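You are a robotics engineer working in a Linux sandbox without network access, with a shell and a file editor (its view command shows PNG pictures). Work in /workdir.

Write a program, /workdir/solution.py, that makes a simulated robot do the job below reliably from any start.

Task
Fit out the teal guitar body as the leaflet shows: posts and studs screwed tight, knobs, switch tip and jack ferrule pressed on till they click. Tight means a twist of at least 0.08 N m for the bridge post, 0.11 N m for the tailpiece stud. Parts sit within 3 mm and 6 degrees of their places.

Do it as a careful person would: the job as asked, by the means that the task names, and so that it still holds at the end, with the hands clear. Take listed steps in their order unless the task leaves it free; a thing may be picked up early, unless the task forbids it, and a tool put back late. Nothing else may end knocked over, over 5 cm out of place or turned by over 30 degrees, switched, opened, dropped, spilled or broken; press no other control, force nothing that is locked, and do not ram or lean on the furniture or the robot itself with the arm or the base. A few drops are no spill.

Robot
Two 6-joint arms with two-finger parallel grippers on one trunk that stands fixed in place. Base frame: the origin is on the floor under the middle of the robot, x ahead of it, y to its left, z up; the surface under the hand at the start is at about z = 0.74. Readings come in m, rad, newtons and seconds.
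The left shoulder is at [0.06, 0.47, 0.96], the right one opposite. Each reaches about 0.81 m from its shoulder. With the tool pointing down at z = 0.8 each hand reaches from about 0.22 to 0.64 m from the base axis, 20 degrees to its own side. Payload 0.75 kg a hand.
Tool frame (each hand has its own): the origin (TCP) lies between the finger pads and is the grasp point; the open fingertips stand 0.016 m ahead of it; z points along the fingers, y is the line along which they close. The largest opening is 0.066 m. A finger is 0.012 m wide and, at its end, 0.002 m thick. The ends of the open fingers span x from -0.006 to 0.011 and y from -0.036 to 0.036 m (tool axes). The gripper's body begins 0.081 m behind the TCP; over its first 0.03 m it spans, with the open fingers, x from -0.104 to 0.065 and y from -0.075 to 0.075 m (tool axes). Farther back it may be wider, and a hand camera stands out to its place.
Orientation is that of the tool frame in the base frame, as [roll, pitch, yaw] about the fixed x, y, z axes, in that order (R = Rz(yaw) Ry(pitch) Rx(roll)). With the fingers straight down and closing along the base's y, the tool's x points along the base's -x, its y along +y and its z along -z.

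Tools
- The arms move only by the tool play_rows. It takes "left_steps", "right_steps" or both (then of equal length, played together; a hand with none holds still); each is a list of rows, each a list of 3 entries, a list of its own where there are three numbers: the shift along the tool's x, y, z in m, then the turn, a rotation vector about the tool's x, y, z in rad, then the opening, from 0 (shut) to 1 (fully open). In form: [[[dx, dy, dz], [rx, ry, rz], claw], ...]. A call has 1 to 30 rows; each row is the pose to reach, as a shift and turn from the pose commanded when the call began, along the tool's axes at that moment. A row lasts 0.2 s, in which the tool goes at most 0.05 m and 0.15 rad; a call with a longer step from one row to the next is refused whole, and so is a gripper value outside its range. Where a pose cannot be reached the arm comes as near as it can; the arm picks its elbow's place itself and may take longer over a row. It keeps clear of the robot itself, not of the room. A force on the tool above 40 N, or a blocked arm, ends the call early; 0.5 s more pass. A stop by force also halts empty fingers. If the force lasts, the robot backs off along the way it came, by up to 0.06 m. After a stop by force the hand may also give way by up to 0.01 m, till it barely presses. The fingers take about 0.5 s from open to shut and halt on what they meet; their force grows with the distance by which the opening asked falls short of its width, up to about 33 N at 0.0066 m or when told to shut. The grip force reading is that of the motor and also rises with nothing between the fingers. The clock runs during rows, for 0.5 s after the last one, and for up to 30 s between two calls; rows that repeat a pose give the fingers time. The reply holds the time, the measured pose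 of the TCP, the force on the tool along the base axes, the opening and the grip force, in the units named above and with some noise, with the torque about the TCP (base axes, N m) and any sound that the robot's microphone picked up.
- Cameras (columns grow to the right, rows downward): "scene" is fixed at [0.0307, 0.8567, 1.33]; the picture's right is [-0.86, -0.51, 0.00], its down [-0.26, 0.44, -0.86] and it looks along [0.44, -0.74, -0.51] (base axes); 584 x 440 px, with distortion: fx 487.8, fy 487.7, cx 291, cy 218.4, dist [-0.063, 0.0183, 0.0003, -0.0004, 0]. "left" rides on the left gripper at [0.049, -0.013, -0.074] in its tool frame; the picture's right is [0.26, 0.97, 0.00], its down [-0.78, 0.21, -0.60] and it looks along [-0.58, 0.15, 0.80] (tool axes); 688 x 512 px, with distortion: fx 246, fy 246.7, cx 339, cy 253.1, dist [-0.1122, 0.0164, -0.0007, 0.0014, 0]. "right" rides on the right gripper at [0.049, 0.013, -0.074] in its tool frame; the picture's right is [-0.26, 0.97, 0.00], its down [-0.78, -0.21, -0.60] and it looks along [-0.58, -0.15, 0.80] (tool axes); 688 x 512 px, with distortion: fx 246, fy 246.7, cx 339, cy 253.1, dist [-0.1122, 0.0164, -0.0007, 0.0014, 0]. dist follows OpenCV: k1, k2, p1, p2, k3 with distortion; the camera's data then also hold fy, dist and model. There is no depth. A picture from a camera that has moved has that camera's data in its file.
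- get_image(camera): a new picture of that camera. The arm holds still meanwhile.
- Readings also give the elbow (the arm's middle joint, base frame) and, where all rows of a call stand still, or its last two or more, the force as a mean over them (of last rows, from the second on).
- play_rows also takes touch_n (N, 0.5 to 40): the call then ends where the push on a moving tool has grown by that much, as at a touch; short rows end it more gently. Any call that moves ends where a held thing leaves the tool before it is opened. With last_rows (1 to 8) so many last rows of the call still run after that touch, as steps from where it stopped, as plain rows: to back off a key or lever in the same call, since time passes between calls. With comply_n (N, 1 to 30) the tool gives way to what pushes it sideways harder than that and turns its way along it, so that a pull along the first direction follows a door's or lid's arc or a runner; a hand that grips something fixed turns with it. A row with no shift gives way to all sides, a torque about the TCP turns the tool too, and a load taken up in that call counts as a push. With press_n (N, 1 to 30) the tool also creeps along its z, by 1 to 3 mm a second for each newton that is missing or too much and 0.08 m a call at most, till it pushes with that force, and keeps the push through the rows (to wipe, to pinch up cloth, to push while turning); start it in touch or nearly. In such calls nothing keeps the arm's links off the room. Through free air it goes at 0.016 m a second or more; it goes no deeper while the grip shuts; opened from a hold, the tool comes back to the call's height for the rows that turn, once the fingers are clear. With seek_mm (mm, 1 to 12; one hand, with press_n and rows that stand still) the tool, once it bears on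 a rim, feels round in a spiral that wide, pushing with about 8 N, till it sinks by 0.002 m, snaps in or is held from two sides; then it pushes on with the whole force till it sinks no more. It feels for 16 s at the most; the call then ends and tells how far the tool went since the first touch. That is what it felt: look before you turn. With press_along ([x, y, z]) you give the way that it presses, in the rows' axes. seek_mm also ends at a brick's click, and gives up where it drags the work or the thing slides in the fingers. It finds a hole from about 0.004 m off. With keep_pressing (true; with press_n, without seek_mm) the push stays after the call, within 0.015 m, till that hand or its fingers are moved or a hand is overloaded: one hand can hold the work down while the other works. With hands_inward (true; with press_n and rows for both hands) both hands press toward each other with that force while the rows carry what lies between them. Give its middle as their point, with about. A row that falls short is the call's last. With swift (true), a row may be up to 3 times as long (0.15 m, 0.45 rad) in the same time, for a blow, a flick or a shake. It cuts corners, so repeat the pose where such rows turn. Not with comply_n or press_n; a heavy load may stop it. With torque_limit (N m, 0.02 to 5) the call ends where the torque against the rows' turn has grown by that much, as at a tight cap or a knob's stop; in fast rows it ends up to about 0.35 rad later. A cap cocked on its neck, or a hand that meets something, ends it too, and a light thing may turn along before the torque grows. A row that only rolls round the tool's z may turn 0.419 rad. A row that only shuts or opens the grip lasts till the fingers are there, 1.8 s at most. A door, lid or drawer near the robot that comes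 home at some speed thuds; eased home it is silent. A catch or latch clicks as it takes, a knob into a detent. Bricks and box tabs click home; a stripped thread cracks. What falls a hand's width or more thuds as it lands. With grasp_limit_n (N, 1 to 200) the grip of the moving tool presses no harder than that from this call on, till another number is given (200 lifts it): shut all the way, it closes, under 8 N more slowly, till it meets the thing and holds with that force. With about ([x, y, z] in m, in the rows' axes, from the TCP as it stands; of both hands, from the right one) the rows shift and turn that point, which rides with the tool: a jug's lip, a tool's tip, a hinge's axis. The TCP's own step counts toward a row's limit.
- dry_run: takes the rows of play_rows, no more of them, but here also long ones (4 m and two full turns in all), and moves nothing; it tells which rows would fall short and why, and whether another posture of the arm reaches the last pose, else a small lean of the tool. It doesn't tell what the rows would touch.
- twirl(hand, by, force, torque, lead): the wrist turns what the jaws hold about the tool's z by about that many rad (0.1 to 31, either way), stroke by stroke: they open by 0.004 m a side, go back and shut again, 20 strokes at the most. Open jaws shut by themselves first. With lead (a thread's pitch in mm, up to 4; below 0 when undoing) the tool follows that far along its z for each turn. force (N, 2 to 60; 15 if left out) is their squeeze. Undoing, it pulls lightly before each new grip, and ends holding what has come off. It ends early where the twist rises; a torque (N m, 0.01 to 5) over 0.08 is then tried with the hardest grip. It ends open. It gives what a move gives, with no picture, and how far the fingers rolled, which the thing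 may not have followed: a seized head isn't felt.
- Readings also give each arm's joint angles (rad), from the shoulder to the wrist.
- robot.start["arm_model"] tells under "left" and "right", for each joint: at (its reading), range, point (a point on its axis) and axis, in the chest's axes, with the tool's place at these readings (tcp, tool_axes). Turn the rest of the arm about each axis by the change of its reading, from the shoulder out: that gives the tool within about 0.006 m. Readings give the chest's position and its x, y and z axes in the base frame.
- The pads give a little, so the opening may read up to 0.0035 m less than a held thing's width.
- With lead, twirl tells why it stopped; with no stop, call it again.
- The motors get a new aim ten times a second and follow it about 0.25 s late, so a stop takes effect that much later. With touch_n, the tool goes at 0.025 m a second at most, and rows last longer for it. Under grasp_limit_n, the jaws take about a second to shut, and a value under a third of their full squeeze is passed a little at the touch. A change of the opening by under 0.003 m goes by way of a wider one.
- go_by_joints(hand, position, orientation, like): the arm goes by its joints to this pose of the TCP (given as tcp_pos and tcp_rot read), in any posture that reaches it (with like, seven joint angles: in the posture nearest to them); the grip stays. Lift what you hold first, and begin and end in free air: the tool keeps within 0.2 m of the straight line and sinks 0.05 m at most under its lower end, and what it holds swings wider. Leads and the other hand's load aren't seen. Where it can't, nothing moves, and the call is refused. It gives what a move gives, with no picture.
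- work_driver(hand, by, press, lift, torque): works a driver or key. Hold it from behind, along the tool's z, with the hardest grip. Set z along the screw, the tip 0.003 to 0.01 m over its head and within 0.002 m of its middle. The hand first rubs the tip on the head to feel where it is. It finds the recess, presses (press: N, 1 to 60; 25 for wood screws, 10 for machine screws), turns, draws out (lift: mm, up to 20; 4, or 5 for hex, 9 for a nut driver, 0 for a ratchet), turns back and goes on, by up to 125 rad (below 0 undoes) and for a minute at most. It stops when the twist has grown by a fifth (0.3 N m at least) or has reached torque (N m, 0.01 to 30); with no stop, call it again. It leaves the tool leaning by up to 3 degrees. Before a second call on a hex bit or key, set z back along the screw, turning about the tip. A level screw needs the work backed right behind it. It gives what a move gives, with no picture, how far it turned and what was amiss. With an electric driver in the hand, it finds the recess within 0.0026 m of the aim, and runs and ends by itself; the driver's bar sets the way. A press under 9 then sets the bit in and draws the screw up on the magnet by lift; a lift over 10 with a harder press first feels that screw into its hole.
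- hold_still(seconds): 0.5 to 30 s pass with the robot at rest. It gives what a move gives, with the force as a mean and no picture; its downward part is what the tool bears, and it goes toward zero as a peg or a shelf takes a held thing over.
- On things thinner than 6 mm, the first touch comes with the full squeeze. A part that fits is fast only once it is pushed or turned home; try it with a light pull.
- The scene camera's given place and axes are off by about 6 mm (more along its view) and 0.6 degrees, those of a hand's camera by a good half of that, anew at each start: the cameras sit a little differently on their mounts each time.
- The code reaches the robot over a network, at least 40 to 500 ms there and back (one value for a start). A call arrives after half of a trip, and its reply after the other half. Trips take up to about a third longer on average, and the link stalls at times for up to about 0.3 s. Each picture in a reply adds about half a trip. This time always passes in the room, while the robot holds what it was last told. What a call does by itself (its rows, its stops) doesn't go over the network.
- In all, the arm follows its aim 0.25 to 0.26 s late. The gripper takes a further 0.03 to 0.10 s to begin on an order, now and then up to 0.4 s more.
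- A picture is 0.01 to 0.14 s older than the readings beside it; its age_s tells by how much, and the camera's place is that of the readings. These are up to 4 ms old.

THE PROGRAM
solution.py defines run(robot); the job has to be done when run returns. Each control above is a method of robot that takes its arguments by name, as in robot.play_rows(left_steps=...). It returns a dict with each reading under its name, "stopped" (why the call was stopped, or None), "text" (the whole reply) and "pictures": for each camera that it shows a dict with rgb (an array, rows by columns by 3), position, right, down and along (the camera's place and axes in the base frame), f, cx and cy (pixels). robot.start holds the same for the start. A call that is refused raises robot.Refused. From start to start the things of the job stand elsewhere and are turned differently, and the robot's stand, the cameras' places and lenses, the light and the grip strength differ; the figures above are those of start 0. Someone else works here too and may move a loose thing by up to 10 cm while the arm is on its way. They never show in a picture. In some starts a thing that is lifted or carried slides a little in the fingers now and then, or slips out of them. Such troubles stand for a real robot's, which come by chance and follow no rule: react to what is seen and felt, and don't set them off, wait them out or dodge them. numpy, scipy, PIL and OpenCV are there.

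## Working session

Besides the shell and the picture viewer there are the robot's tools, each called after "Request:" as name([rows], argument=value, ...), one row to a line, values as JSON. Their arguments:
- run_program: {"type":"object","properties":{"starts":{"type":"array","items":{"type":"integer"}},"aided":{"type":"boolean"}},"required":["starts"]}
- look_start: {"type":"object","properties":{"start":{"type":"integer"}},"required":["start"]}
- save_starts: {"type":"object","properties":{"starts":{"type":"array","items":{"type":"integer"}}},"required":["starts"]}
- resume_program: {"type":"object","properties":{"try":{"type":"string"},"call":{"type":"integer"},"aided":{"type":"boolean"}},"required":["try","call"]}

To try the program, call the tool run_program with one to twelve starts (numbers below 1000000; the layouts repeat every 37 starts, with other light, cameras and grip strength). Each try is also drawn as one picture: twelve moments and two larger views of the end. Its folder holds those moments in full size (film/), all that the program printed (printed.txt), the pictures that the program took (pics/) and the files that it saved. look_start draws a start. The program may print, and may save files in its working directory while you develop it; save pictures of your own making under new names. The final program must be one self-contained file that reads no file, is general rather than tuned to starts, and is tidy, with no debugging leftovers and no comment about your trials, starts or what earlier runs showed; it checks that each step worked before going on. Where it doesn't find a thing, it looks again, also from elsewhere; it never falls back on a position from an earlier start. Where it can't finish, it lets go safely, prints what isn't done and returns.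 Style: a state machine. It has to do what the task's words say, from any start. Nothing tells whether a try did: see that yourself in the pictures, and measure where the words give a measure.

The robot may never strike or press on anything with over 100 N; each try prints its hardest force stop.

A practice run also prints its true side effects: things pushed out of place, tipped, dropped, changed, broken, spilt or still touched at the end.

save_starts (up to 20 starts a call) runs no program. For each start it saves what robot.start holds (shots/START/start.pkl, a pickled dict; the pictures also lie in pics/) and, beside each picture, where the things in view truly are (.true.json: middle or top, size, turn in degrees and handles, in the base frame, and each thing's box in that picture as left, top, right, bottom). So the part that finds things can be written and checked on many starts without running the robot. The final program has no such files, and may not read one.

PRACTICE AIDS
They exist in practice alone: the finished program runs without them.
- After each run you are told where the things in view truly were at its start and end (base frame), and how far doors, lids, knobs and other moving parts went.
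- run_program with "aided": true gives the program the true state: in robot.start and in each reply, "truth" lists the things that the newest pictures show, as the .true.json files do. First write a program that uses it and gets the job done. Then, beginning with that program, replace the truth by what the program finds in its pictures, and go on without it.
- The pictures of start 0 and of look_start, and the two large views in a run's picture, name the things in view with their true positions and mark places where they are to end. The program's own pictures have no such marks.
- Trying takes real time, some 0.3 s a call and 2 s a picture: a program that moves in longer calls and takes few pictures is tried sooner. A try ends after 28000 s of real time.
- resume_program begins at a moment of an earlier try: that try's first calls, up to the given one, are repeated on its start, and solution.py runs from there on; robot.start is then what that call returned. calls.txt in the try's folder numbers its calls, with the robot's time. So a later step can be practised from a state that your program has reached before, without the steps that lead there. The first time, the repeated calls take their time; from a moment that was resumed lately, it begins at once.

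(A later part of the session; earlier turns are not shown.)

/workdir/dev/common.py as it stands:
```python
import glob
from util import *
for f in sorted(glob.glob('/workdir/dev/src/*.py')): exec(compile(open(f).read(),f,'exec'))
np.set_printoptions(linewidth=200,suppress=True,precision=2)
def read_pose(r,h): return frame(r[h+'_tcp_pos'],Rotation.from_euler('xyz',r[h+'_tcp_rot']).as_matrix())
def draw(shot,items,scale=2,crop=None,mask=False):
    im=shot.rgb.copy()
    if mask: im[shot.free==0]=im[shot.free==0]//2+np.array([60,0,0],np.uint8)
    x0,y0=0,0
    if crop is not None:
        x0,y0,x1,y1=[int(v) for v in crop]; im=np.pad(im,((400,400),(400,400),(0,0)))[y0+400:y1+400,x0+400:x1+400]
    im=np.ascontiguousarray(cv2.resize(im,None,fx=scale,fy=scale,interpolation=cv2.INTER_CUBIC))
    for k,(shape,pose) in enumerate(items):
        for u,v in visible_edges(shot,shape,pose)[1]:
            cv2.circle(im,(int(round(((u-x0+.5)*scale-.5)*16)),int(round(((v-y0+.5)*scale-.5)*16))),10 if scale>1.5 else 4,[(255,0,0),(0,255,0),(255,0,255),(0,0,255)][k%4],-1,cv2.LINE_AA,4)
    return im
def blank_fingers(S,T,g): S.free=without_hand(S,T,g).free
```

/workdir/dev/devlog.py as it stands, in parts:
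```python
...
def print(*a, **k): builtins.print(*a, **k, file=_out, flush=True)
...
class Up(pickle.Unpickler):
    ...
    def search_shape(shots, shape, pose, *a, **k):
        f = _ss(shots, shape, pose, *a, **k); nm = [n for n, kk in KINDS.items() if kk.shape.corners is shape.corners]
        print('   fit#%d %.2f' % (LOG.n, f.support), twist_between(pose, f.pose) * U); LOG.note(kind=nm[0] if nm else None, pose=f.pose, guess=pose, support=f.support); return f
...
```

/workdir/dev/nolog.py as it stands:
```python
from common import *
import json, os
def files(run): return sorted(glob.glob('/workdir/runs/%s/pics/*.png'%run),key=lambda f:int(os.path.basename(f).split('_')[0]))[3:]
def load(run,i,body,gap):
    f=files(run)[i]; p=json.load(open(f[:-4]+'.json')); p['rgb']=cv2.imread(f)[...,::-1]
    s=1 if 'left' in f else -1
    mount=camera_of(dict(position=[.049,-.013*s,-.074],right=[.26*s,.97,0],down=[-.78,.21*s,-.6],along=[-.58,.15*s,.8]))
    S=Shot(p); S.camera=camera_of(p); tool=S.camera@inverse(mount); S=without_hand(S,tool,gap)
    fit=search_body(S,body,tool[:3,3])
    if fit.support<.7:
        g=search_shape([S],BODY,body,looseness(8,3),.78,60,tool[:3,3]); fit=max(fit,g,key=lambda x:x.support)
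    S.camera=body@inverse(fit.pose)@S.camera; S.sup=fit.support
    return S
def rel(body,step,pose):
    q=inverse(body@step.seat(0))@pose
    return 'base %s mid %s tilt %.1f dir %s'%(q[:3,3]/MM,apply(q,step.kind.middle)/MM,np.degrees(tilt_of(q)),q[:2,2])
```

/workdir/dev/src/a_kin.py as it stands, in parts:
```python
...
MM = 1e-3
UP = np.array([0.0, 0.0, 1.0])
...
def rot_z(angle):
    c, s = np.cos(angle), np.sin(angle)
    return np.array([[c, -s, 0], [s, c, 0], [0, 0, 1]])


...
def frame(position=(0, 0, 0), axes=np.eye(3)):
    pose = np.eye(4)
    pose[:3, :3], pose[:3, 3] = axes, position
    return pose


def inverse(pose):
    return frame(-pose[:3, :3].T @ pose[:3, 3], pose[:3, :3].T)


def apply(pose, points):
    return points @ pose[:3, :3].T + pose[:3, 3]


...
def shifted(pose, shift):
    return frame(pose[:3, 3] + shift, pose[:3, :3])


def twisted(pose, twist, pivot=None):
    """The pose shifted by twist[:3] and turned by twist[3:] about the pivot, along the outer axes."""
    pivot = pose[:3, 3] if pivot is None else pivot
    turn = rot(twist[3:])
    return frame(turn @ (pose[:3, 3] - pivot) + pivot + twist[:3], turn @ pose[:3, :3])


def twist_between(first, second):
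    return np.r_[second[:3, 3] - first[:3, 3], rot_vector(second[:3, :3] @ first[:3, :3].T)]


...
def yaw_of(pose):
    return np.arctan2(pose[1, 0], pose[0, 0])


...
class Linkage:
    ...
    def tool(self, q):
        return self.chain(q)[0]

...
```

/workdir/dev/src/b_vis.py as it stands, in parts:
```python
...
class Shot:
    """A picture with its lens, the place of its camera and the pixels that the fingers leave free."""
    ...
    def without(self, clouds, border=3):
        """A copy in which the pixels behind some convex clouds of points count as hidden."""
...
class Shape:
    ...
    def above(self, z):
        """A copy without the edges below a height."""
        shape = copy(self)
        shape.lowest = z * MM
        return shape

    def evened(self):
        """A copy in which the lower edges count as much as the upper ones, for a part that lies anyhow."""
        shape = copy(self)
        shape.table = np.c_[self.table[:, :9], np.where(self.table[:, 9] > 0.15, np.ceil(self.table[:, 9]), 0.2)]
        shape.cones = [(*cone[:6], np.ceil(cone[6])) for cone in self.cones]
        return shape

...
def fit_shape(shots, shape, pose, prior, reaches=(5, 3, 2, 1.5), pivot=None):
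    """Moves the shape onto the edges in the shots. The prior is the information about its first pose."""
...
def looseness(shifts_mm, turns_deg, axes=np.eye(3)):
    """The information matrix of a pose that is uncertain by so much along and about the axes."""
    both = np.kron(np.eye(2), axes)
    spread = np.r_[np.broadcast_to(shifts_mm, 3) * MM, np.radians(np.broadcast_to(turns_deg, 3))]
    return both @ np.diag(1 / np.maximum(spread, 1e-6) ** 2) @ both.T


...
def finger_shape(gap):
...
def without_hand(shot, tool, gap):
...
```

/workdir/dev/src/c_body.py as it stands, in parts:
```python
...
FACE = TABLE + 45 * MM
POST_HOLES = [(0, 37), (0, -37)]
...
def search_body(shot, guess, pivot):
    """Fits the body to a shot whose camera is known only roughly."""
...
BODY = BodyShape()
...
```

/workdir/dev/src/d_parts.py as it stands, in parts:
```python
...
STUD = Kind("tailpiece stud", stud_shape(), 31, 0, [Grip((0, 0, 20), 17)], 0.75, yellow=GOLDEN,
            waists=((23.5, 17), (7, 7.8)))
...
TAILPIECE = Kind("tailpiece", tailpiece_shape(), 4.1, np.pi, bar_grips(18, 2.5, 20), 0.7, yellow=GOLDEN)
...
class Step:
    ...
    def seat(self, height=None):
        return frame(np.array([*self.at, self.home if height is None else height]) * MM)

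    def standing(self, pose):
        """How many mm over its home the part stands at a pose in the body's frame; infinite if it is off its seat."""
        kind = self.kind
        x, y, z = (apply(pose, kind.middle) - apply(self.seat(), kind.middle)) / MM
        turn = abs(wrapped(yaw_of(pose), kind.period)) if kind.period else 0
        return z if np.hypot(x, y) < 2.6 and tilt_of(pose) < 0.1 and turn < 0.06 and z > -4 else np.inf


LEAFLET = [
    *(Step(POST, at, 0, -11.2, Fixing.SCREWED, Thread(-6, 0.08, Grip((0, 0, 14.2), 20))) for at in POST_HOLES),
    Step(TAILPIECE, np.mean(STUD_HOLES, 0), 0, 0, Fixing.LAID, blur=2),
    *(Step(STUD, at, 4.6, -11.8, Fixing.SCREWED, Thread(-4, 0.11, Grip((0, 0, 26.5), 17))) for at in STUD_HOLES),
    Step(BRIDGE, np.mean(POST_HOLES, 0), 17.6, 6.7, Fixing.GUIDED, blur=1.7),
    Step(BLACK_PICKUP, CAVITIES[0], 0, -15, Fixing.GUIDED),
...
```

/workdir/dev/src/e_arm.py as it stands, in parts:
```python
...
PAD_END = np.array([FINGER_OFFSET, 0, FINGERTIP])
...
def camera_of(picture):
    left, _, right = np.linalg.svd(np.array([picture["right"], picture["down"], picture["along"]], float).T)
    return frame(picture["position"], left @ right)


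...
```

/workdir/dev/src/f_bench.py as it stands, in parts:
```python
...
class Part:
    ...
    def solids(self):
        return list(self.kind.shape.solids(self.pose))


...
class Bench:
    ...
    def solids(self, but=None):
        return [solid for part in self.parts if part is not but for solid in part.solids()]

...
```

View /tmp/a.png

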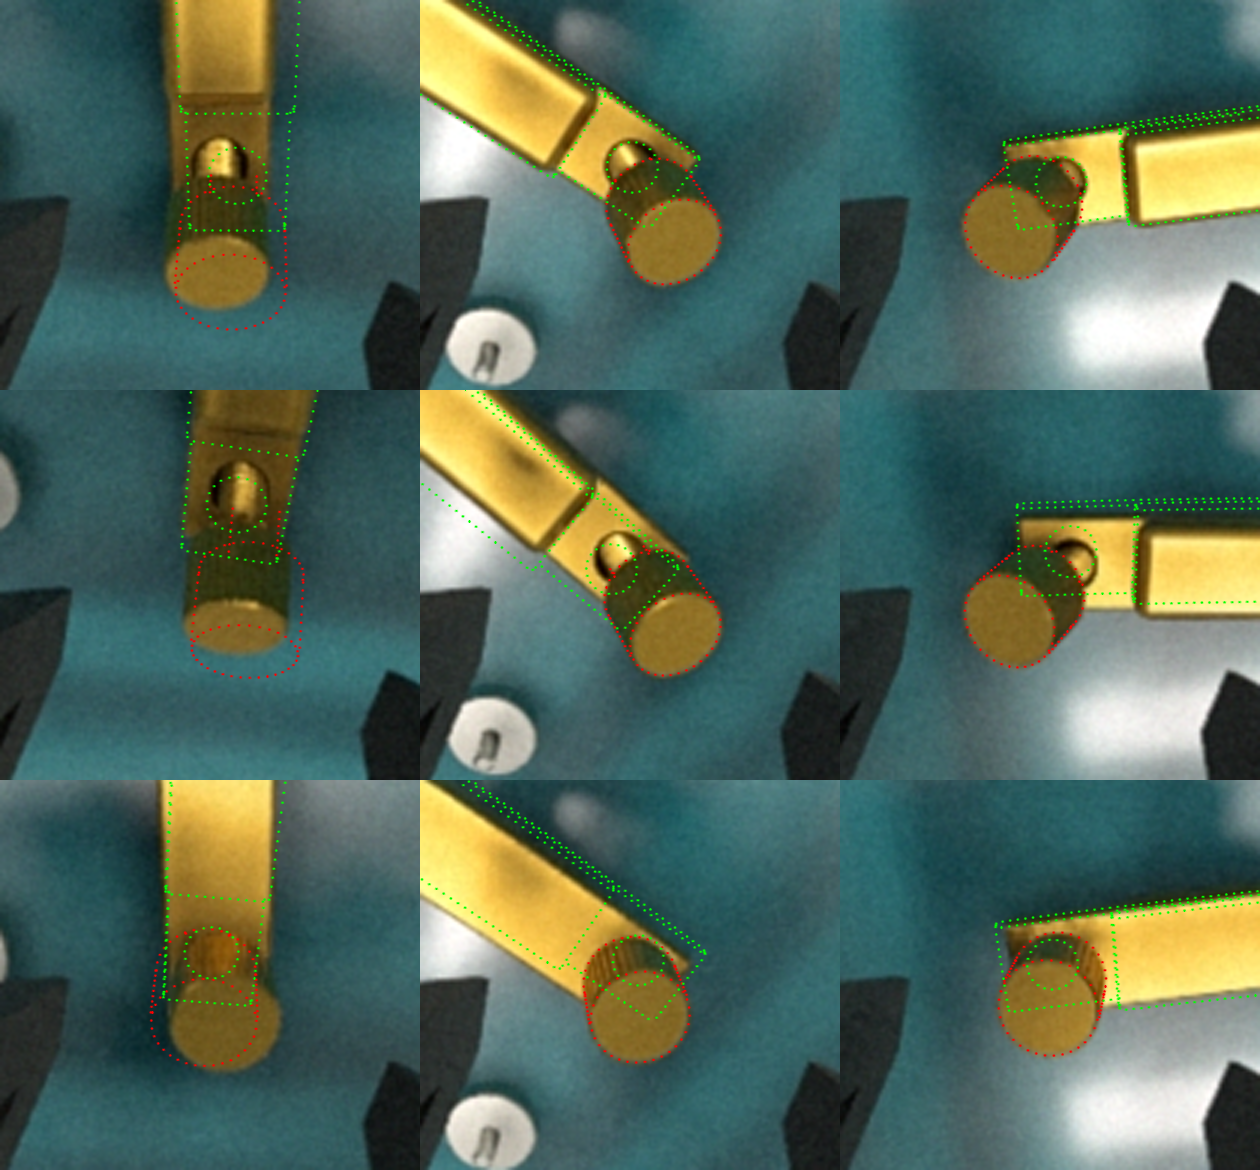

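```bash
cd /workdir/dev; cat > t31.py <<'E'
from nolog import *
run='038_start200'; b=frame((0,0,FACE),rot_z(-np.pi/2)); b[:2,3]=np.array([.462,.179])-apply(b,np.r_[np.mean(POST_HOLES,0),0]*MM)[:2]
def raw(run,i,gap):
    f=files(run)[i]; p=json.load(open(f[:-4]+'.json')); p['rgb']=cv2.imread(f)[...,::-1]
    s=1 if 'left' in f else -1
    mount=camera_of(dict(position=[.049,-.013*s,-.074],right=[.26*s,.97,0],down=[-.78,.21*s,-.6],along=[-.58,.15*s,.8]))
    S=Shot(p); S.camera=camera_of(p); S.tool=S.camera@inverse(mount); return without_hand(S,S.tool,gap)
sol=[s for k in (0,1,2) for s in LEAFLET[k].kind.shape.solids(b@LEAFLET[k].seat())]
S=raw(run,55,.066); fit=search_body(S,b,S.tool[:3,3]); print(fit.support,twist_between(b,fit.pose)*[1e3,1e3,1e3,57,57,57])
P=fit.pose; ims=[]; T0=S.tool
for i,gap in ((59,.066),(52,.043),(51,.016),(74,.016),(47,.043),(46,.017)):
    S=raw(run,i,gap); C=b@inverse(P); d=S.tool[:3,3]-T0[:3,3]
    S.camera=frame(d)@C@frame(-d)@S.camera
    f=search_shape([S.without(sol)],BODY,b,looseness(4,1.5),.8,30,S.tool[:3,3]); S.camera=b@inverse(f.pose)@S.camera
    f=fit_shape([S.without(sol)],BODY,b,looseness(4,1.5),(3,2,1.5),S.tool[:3,3]); S.camera=b@inverse(f.pose)@S.camera
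    print(i,'%.2f'%f.support,int(f.length)); items=[(BODY,b)]
    g=search_shape([S],TAILPIECE.shape,b@LEAFLET[2].seat(),looseness((2,2,.3),(.2,.2,2)),.9,10); print('   tail %.2f'%g.support,rel(b,LEAFLET[2],g.pose),np.degrees(yaw_of(inverse(b)@g.pose))); items+=[(TAILPIECE.shape,g.pose)]
    if i in (51,74,52):
        st=LEAFLET[3]; pose=b@st.seat(-2 if i==52 else 13.6)
        h=search_shape([S],STUD.shape,pose,looseness((2.5,2.5,1.5),7),.95,25,apply(pose,STUD.middle)); print('   stud %.2f'%h.support,rel(b,st,h.pose)); items+=[(STUD.shape,h.pose)]
    ims.append(draw(S,items,1.3,(80,0,600,330)))
cv2.imwrite('/tmp/a.png',np.vstack([np.hstack(ims[:3]),np.hstack(ims[3:])])[...,::-1])
E
time python3 t31.py
```

```text
0.7271628136829277 [ -9.89 -14.77  -1.8   -4.51   0.41   2.41]
59 0.85 980
   tail 0.69 base [-0.6  -0.99 -0.02] mid [-0.6  -0.99  5.73] tilt 0.0 dir [ 0. -0.] 0.8797436205896372
52 0.95 630
   tail 0.51 base [-0.49 -0.82  0.03] mid [-0.49 -0.82  5.78] tilt 0.0 dir [ 0. -0.] 1.3678609610802563
   stud 0.78 base [-0.7  -1.2  -1.05] mid [-0.7   3.34 13.66] tilt 17.1 dir [-0.    0.29]
51 0.93 656
   tail 0.63 base [ 0.05 -0.71  0.16] mid [ 0.05 -0.71  5.91] tilt 0.0 dir [ 0. -0.] 0.5459838785547669
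   stud 0.61 base [-1.07  4.08 18.49] mid [-0.43  2.47 33.79] tilt 6.5 dir [ 0.04 -0.11]
74 0.93 621
   tail 0.42 base [-1.58  0.42  0.03] mid [-1.58  0.42  5.78] tilt 0.0 dir [-0.  0.] -4.99770538493483
   stud 0.77 base [ 0.03  0.93 17.74] mid [-0.07  0.89 33.14] tilt 0.4 dir [-0.01 -0.  ]
47 0.84 848
   tail 0.78 base [-0.    0.18 -0.19] mid [0.   0.17 5.56] tilt 0.1 dir [ 0. -0.] 0.10304540613305689
46 0.87 767
   tail 0.50 base [ 1.06 -0.58 -0.22] mid [ 1.07 -0.58  5.53] tilt 0.1 dir [0. 0.] -0.20951065248836823
real	0m8.107s
user	0m9.078s
sys	0m0.443s
```

View /tmp/a.png

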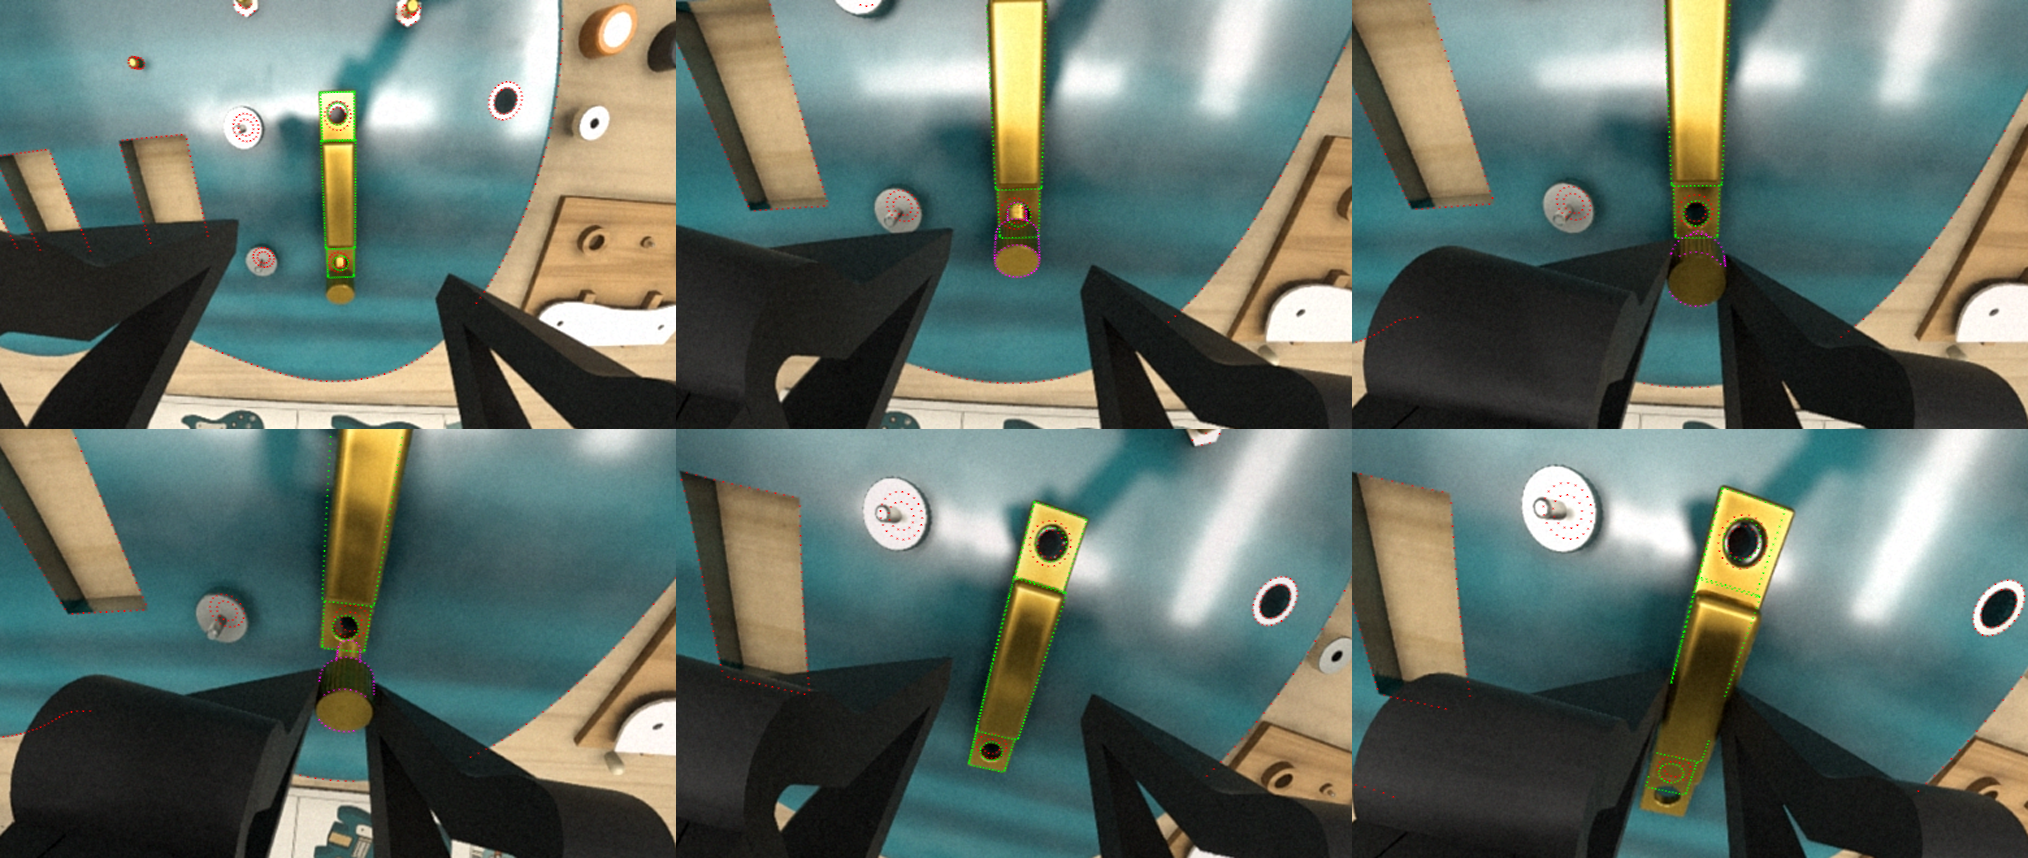

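```bash
cd /workdir/dev; cat >> nolog.py <<'E'
def raw(run,i,gap,mount=None):
    f=files(run)[i]; p=json.load(open(f[:-4]+'.json')); p['rgb']=cv2.imread(f)[...,::-1]
    s=1 if 'left' in f else -1
    m0=camera_of(dict(position=[.049,-.013*s,-.074],right=[.26*s,.97,0],down=[-.78,.21*s,-.6],along=[-.58,.15*s,.8]))
    S=Shot(p); S.tool=camera_of(p)@inverse(m0); S.mount=m0 if mount is None else mount; S.camera=S.tool@S.mount; S.side=s
    return S if gap is None else without_hand(S,S.tool,gap)
def mount_of(run,i):
    S=raw(run,i,None); S.camera=S.mount
    fit=fit_shape([S],finger_shape(.066),np.eye(4),looseness(5,.5),(30,20,12,7,4,2,1.5),S.mount[:3,3])
    return inverse(fit.pose)@S.mount,fit.support
E
cat > t32.py <<'E'
from nolog import *
run='038_start200'; b=frame((0,0,FACE),rot_z(-np.pi/2)); b[:2,3]=np.array([.462,.179])-apply(b,np.r_[np.mean(POST_HOLES,0),0]*MM)[:2]
for i in (0,1,2,3,4,5,6,7,55,57,58): m,s=mount_of(run,i); print(i,os.path.basename(files(run)[i]),'%.2f'%s,m[:3,3]/MM,twist_between(raw(run,i,None).mount,m)[3:]*57)
M=max((mount_of(run,i) for i in (0,1,5,6,57)),key=lambda x:x[1])[0]
sol=[s for k in (0,1,2) for s in LEAFLET[k].kind.shape.solids(b@LEAFLET[k].seat())]
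S=raw(run,55,.066,M); fit=search_body(S,b,S.tool[:3,3]); P=fit.pose; T0=S.tool; ims=[]; K={}
for i,gap in ((51,.016),(52,.043),(53,.043),(54,.043),(74,.016),(75,.043),(76,.043),(77,.043),(174,.016),(59,.066),(60,.066),(61,.066),(24,.019),(26,.019),(28,.019)):
    S=raw(run,i,gap,M); C=b@inverse(P); d=S.tool[:3,3]-T0[:3,3]
    S.camera=frame(d)@C@frame(-d)@S.camera
    f=search_shape([S.without(sol)],BODY,b,looseness(4,1.5),.8,60,S.tool[:3,3]); S.camera=b@inverse(f.pose)@S.camera
    f=fit_shape([S.without(sol)],BODY,b,looseness(4,1.5),(3,2,1.5),S.tool[:3,3]); S.camera=b@inverse(f.pose)@S.camera; K[i]=S
    T=S.camera@inverse(M); st=LEAFLET[3 if i>30 else 0]; sq=inverse(b@st.seat(0))
    print(i,'%.2f'%f.support,'pad end',apply(sq@T,PAD_END)/MM,'read',apply(sq@S.tool,PAD_END)/MM,'tool z',(sq@T)[:3,2])
    if i in (51,74,174):
        pose=b@st.seat(0); pose[:3,3]=apply(T,PAD_END)-20*MM*UP
        for dz in (-4,-2,0,2,4):
            h=search_shape([S],STUD.shape,shifted(pose,dz*MM*UP),looseness((2.5,2.5,.1),3),.95,25,apply(T,PAD_END)); print('   stud',dz,'%.2f'%h.support,rel(b,st,h.pose))
pickle.dump({i:K[i].camera for i in K},open('/tmp/cams.pkl','wb'))
st=LEAFLET[3]; pose=b@st.seat(-4)
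for idx in ((52,53,54),(75,76,77)):
    f=search_shape([K[i] for i in idx],STUD.shape.above(3.5),pose,looseness((2.5,2.5,4),6),STUD.support,25,apply(pose,STUD.middle)); print(idx,'%.2f'%f.support,rel(b,st,f.pose))
for t in (0,.1,-.1,.3,-.3,.52,-.52,np.pi):
    g=b@LEAFLET[2].seat()@twisted(np.eye(4),np.eye(6)[4]*t,TAILPIECE.middle)
    f=fit_shape([K[i] for i in (59,60,61)],TAILPIECE.shape.evened(),g,looseness((4,4,6),10),(8,5,3,2,1.5),apply(g,TAILPIECE.middle)); print('tail',t,'%.2f %.1f'%(f.support,f.evidence),rel(b,LEAFLET[2],f.pose),LEAFLET[2].standing(inverse(b)@f.pose))
E
sed -i 's/^import json, os/import json, os, pickle/' nolog.py; time python3 t32.py; sed -n 1,125p src/e_arm.py | sed -n '20,70p;86,125p'
```

```text
0 003_left.png 0.98 [ 43.48 -13.26 -74.41] [-0.36 -0.05  0.08]
1 006_left.png 0.98 [ 43.53 -13.42 -74.35] [-0.47 -0.11  0.04]
2 010_left.png 0.98 [ 43.53 -13.43 -74.37] [-0.49 -0.09  0.06]
3 013_left.png 0.97 [ 43.51 -13.43 -74.36] [-0.47 -0.09  0.04]
4 017_left.png 0.97 [ 43.54 -13.44 -74.36] [-0.46 -0.11  0.04]
5 020_left.png 0.97 [ 43.56 -13.39 -74.33] [-0.43 -0.14  0.05]
6 024_left.png 0.98 [ 43.54 -13.3  -74.37] [-0.41 -0.11  0.08]
7 027_left.png 0.98 [ 43.51 -13.31 -74.45] [-0.44 -0.05  0.1 ]
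55 405_left.png 0.96 [ 43.5  -13.29 -74.5 ] [-0.39 -0.05  0.09]
57 413_left.png 0.97 [ 43.55 -13.4  -74.38] [-0.45 -0.12  0.05]
58 418_left.png 0.97 [ 43.57 -13.37 -74.37] [-0.44 -0.13  0.05]
51 0.94 pad end [-0.13  1.86 36.96] read [ 4.06 -0.09 34.99] tool z [ 0.01  0.07 -1.  ]
   stud -4 0.50 base [ 0.8   5.82 13.31] mid [ 0.42  5.44 28.7 ] tilt 2.0 dir [-0.02 -0.02]
   stud -2 0.63 base [-0.39  2.88 15.02] mid [-0.2   3.45 30.41] tilt 2.2 dir [0.01 0.04]
   stud 0 0.68 base [ 0.03  1.83 16.95] mid [-0.07  2.32 32.34] tilt 1.9 dir [-0.01  0.03]
   stud 2 0.59 base [ 0.43  3.68 19.01] mid [ 0.14  2.1  34.32] tilt 6.0 dir [-0.02 -0.1 ]
   stud 4 0.55 base [ 3.43 -2.16 21.29] mid [ 1.38 -1.2  36.52] tilt 8.4 dir [-0.13  0.06]
52 0.98 pad end [-1.85 -2.24 46.56] read [ 2.48 -4.55 45.04] tool z [ 0.01  0.05 -1.  ]
53 0.93 pad end [-3.49 -1.4  55.66] read [ 0.01 -2.87 53.35] tool z [ 0. -0. -1.]
54 0.90 pad end [ 3.45 -2.06 55.25] read [ 9.41 -2.71 54.2 ] tool z [-0.  0. -1.]
74 0.96 pad end [ 0.33  1.81 38.37] read [ 2.37  0.11 37.11] tool z [ 0.08  0.26 -0.96]
   stud -4 0.58 base [ 0.11  2.33 14.39] mid [-0.02  2.88 29.78] tilt 2.1 dir [-0.01  0.04]
   stud -2 0.70 base [-0.04  0.82 16.44] mid [-0.05  1.59 31.82] tilt 2.9 dir [-0.    0.05]
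   stud 0 0.78 base [ 0.1   0.3  18.33] mid [-0.08  0.34 33.72] tilt 0.7 dir [-0.01  0.  ]
   stud 2 0.58 base [ 0.11 -0.97 20.35] mid [-0.32 -1.02 35.75] tilt 1.6 dir [-0.03 -0.  ]
   stud 4 0.53 base [ 0.07 -1.49 22.44] mid [-0.35 -2.07 37.83] tilt 2.7 dir [-0.03 -0.04]
75 0.98 pad end [ 0.53 -0.91 47.88] read [ 2.84 -2.93 47.27] tool z [ 0.07  0.25 -0.96]
76 0.92 pad end [-2.97 -1.54 55.92] read [ 0.59 -3.28 53.62] tool z [-0. -0. -1.]
77 0.90 pad end [ 4.   -1.52 55.34] read [10.12 -2.17 54.26] tool z [ 0.  0. -1.]
174 0.95 pad end [-0.03  2.12 36.06] read [ 4.66 -0.14 33.9 ] tool z [ 0. -0. -1.]
   stud -4 0.57 base [-2.51  6.57 12.64] mid [-1.12  5.24 27.92] tilt 7.2 dir [ 0.09 -0.09]
   stud -2 0.62 base [ 0.31  3.5  14.09] mid [ 0.23  3.18 29.48] tilt 1.2 dir [-0.   -0.02]
   stud 0 0.75 base [ 0.41  2.8  16.06] mid [ 0.16  2.39 31.46] tilt 1.8 dir [-0.02 -0.03]
   stud 2 0.63 base [ 1.46  3.17 18.17] mid [ 0.6   1.83 33.49] tilt 5.9 dir [-0.06 -0.09]
   stud 4 0.65 base [ 1.39  3.6  20.15] mid [ 0.63  1.35 35.37] tilt 8.9 dir [-0.05 -0.15]
59 0.92 pad end [ -1.54 -46.28  99.28] read [  4.3  -49.24  97.46] tool z [ 0.  0. -1.]
60 0.93 pad end [ -5.15 -42.54  50.18] read [ -1.27 -44.64  47.59] tool z [-0.01  0.   -1.  ]
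61 0.91 pad end [  2.88 -43.62  49.93] read [  9.71 -44.59  48.81] tool z [ 0.  0. -1.]
24 0.93 pad end [  0.97 -71.73  24.47] read [  6.61 -74.57  22.38] tool z [ 0.    0.01 -1.  ]
26 0.90 pad end [  0.48 -74.82  22.08] read [  7.21 -77.99  19.65] tool z [-0.04 -0.09 -0.99]
28 0.90 pad end [ -0.54 -77.28  19.58] read [  5.87 -80.64  17.02] tool z [-0.04 -0.08 -1.  ]
(52, 53, 54) 0.79 base [-0.56 -2.35 -0.96] mid [-0.73  2.5  13.65] tilt 18.4 dir [-0.01  0.31]
(75, 76, 77) 0.81 base [ 0.03 -3.83 -0.37] mid [-0.05  2.05 13.87] tilt 22.4 dir [-0.    0.38]
tail 0 0.49 11.7 base [-0.7  -1.27 -0.66] mid [-0.46 -1.2   5.09] tilt 2.6 dir [0.04 0.01] -0.6645646510998523
tail 0.1 0.49 11.5 base [-1.24 -1.22 -0.39] mid [-0.08 -1.17  5.24] tilt 11.7 dir [0.2  0.01] inf
tail -0.1 0.46 10.1 base [-0.16 -1.34 -0.78] mid [-0.95 -1.17  4.92] tilt 8.0 dir [-0.14  0.03] inf
tail 0.3 0.49 11.5 base [-1.25 -1.21 -0.39] mid [-0.08 -1.16  5.24] tilt 11.7 dir [0.2  0.01] inf
tail -0.3 0.50 12.0 base [ 0.21 -1.47 -0.75] mid [-1.13 -1.27  4.84] tilt 13.6 dir [-0.23  0.04] inf
tail 0.52 0.49 11.6 base [-1.26 -1.18 -0.38] mid [-0.08 -1.17  5.25] tilt 11.9 dir [0.21 0.  ] inf
tail -0.52 0.50 12.1 base [ 0.25 -1.47 -0.76] mid [-1.11 -1.26  4.82] tilt 13.8 dir [-0.24  0.04] inf
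tail 3.141592653589793 0.39 6.2 base [-0.43 -1.47 10.45] mid [-0.51 -0.71  4.75] tilt 172.3 dir [-0.01  0.13] inf

    def reading(self, what):
        return np.array(self.readings[f"{self.name}_{what}"], float)

    def read(self):
        return frame(self.reading("tcp_pos"), Rotation.from_euler("xyz", self.reading("tcp_rot")).as_matrix())

    @property
    def pose(self):
        return self.calibration.true_pose(self, self.read())

    @property
    def gap(self):
        return float(self.reading("finger_gap"))

    @property
    def bearing(self):
        return self.reading("contact_force")[2]

    def joints(self, pose=None):
        """The joint angles as they read now, or as they would read at a true pose."""
        if pose is None:
            return self.linkage.joints(self.read())
        wrist = self.linkage.wrist(pose)
        pose = shifted(pose, wrist * (1, 1, 0) * min(0, self.LONGEST / norm(wrist) - 1))
        return self.linkage.joints(self.calibration.read_pose(self, pose))

    def strain(self, poses):
        """How awkward poses are for the arm; infinite where they are out of its range."""
        q, stretch = self.linkage.joints(poses), self.linkage.stretch(poses)
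        shares = np.maximum(0, [(stretch - 0.57) / 0.026, (0.24 - stretch) / 0.08, (abs(q[..., 3]) - 1.2) / 1.2,
                                (0.6 - q[..., 4]) / 0.3, (q[..., 4] - 1.85) / 0.22, (abs(q[..., 5]) - 2.3) / 0.58])
        costs = (shares ** 2 + 8 * shares ** 12).sum(0) + 0.1 * abs(q[..., 5])
        stooping = np.maximum(0, q[..., 1] - 1.17) / 0.012
        return np.where(shares.max(0) < 1, costs + stooping ** 2, np.inf)

    def over(self, point, yaw=None, lean=0.0):
        """The pose that points down at a point, leaning away from the shoulder."""
        x, y, _ = point - self.linkage.shoulder
        outward, yaw = np.arctan2(y, x), -0.26 * self.side if yaw is None else yaw
        return frame(point, rot_z(outward) @ rot_y(-lean) @ rot_z(yaw - outward) @ DOWN)

    def call(self, control, **arguments):
        reply = getattr(self.robot, control)(**arguments)
        self.readings.update(reply)
        heard = str(reply.get("heard"))
        self.clicked = (self.clicked or "snap" in heard) and heard.rfind("pop") <= heard.rfind("snap")
        return reply

    def picture(self):
        return Shot(self.robot.get_image(camera=self.name)["pictures"][self.name])

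    def lags(self, q):
        """By how much an aim must lead each joint: against its weight, and against its friction."""
        tool, points, _ = self.linkage.chain(q)
        reach, forearm = norm((points[3] + tool[:3, 3] - 2 * points[0])[:2]) / 2, norm((points[3] - points[2])[:2])
        return (np.array([0, -0.04 * reach, -0.03 * forearm, 0, 0, 0]),
                np.array([0.0015, 0.003 + 0.021 * reach, 0.005, 0.002, 0.002, 0.002]))

    def aim(self, pose, push=0.0, sinking=1):
        """The command with which the hand sinks (or rises) to a pose and bears down there with a force."""
        q = self.joints(pose)
        weight, friction = self.lags(q)
        give = push * self.linkage.jacobian(q)[2] / self.STIFFNESS
        return self.linkage.tool(q + weight + sinking * friction * np.eye(6)[1] - give)

    def play(self, commands, **options):
        """Leads the command through the given ones; tells whether it got to the end."""
        for first in range(0, len(commands), 30):
            steps, claw = inverse(self.command) @ np.array(commands[first:first + 30]), self.opening / FULL_GAP
            rows = [[step[:3, 3].tolist(), rot_vector(step[:3, :3]).tolist(), claw] for step in steps]
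            reply = self.call("play_rows", **{f"{self.name}_steps": rows}, **options)
            if reply["stopped"] or "out of reach" in reply["text"]:
                self.jump(self.aim(self.pose, sinking=0))
                return False
            self.command = commands[first + len(steps) - 1]
        return True

    def slide(self, *commands, step=30 * MM, **options):
        """Leads the command along straight lines."""
        rows = []
        for start, end in zip((self.command, *commands), commands):
            twist = twist_between(start, end)
            count = int(max(norm(twist[:3]) / step, norm(twist[3:]) / 0.145)) + 1
            rows += [twisted(start, twist * k / count) for k in range(1, count)] + [end]
        return self.play(rows, **options)

    def miss(self, pose, point=PAD_END):
        """The twist that is left from the tool to a pose, taken at a point of the tool."""
        return twist_between(self.pose @ frame(point), pose @ frame(point))

real	0m13.156s
user	0m14.087s
sys	0m0.589s
```

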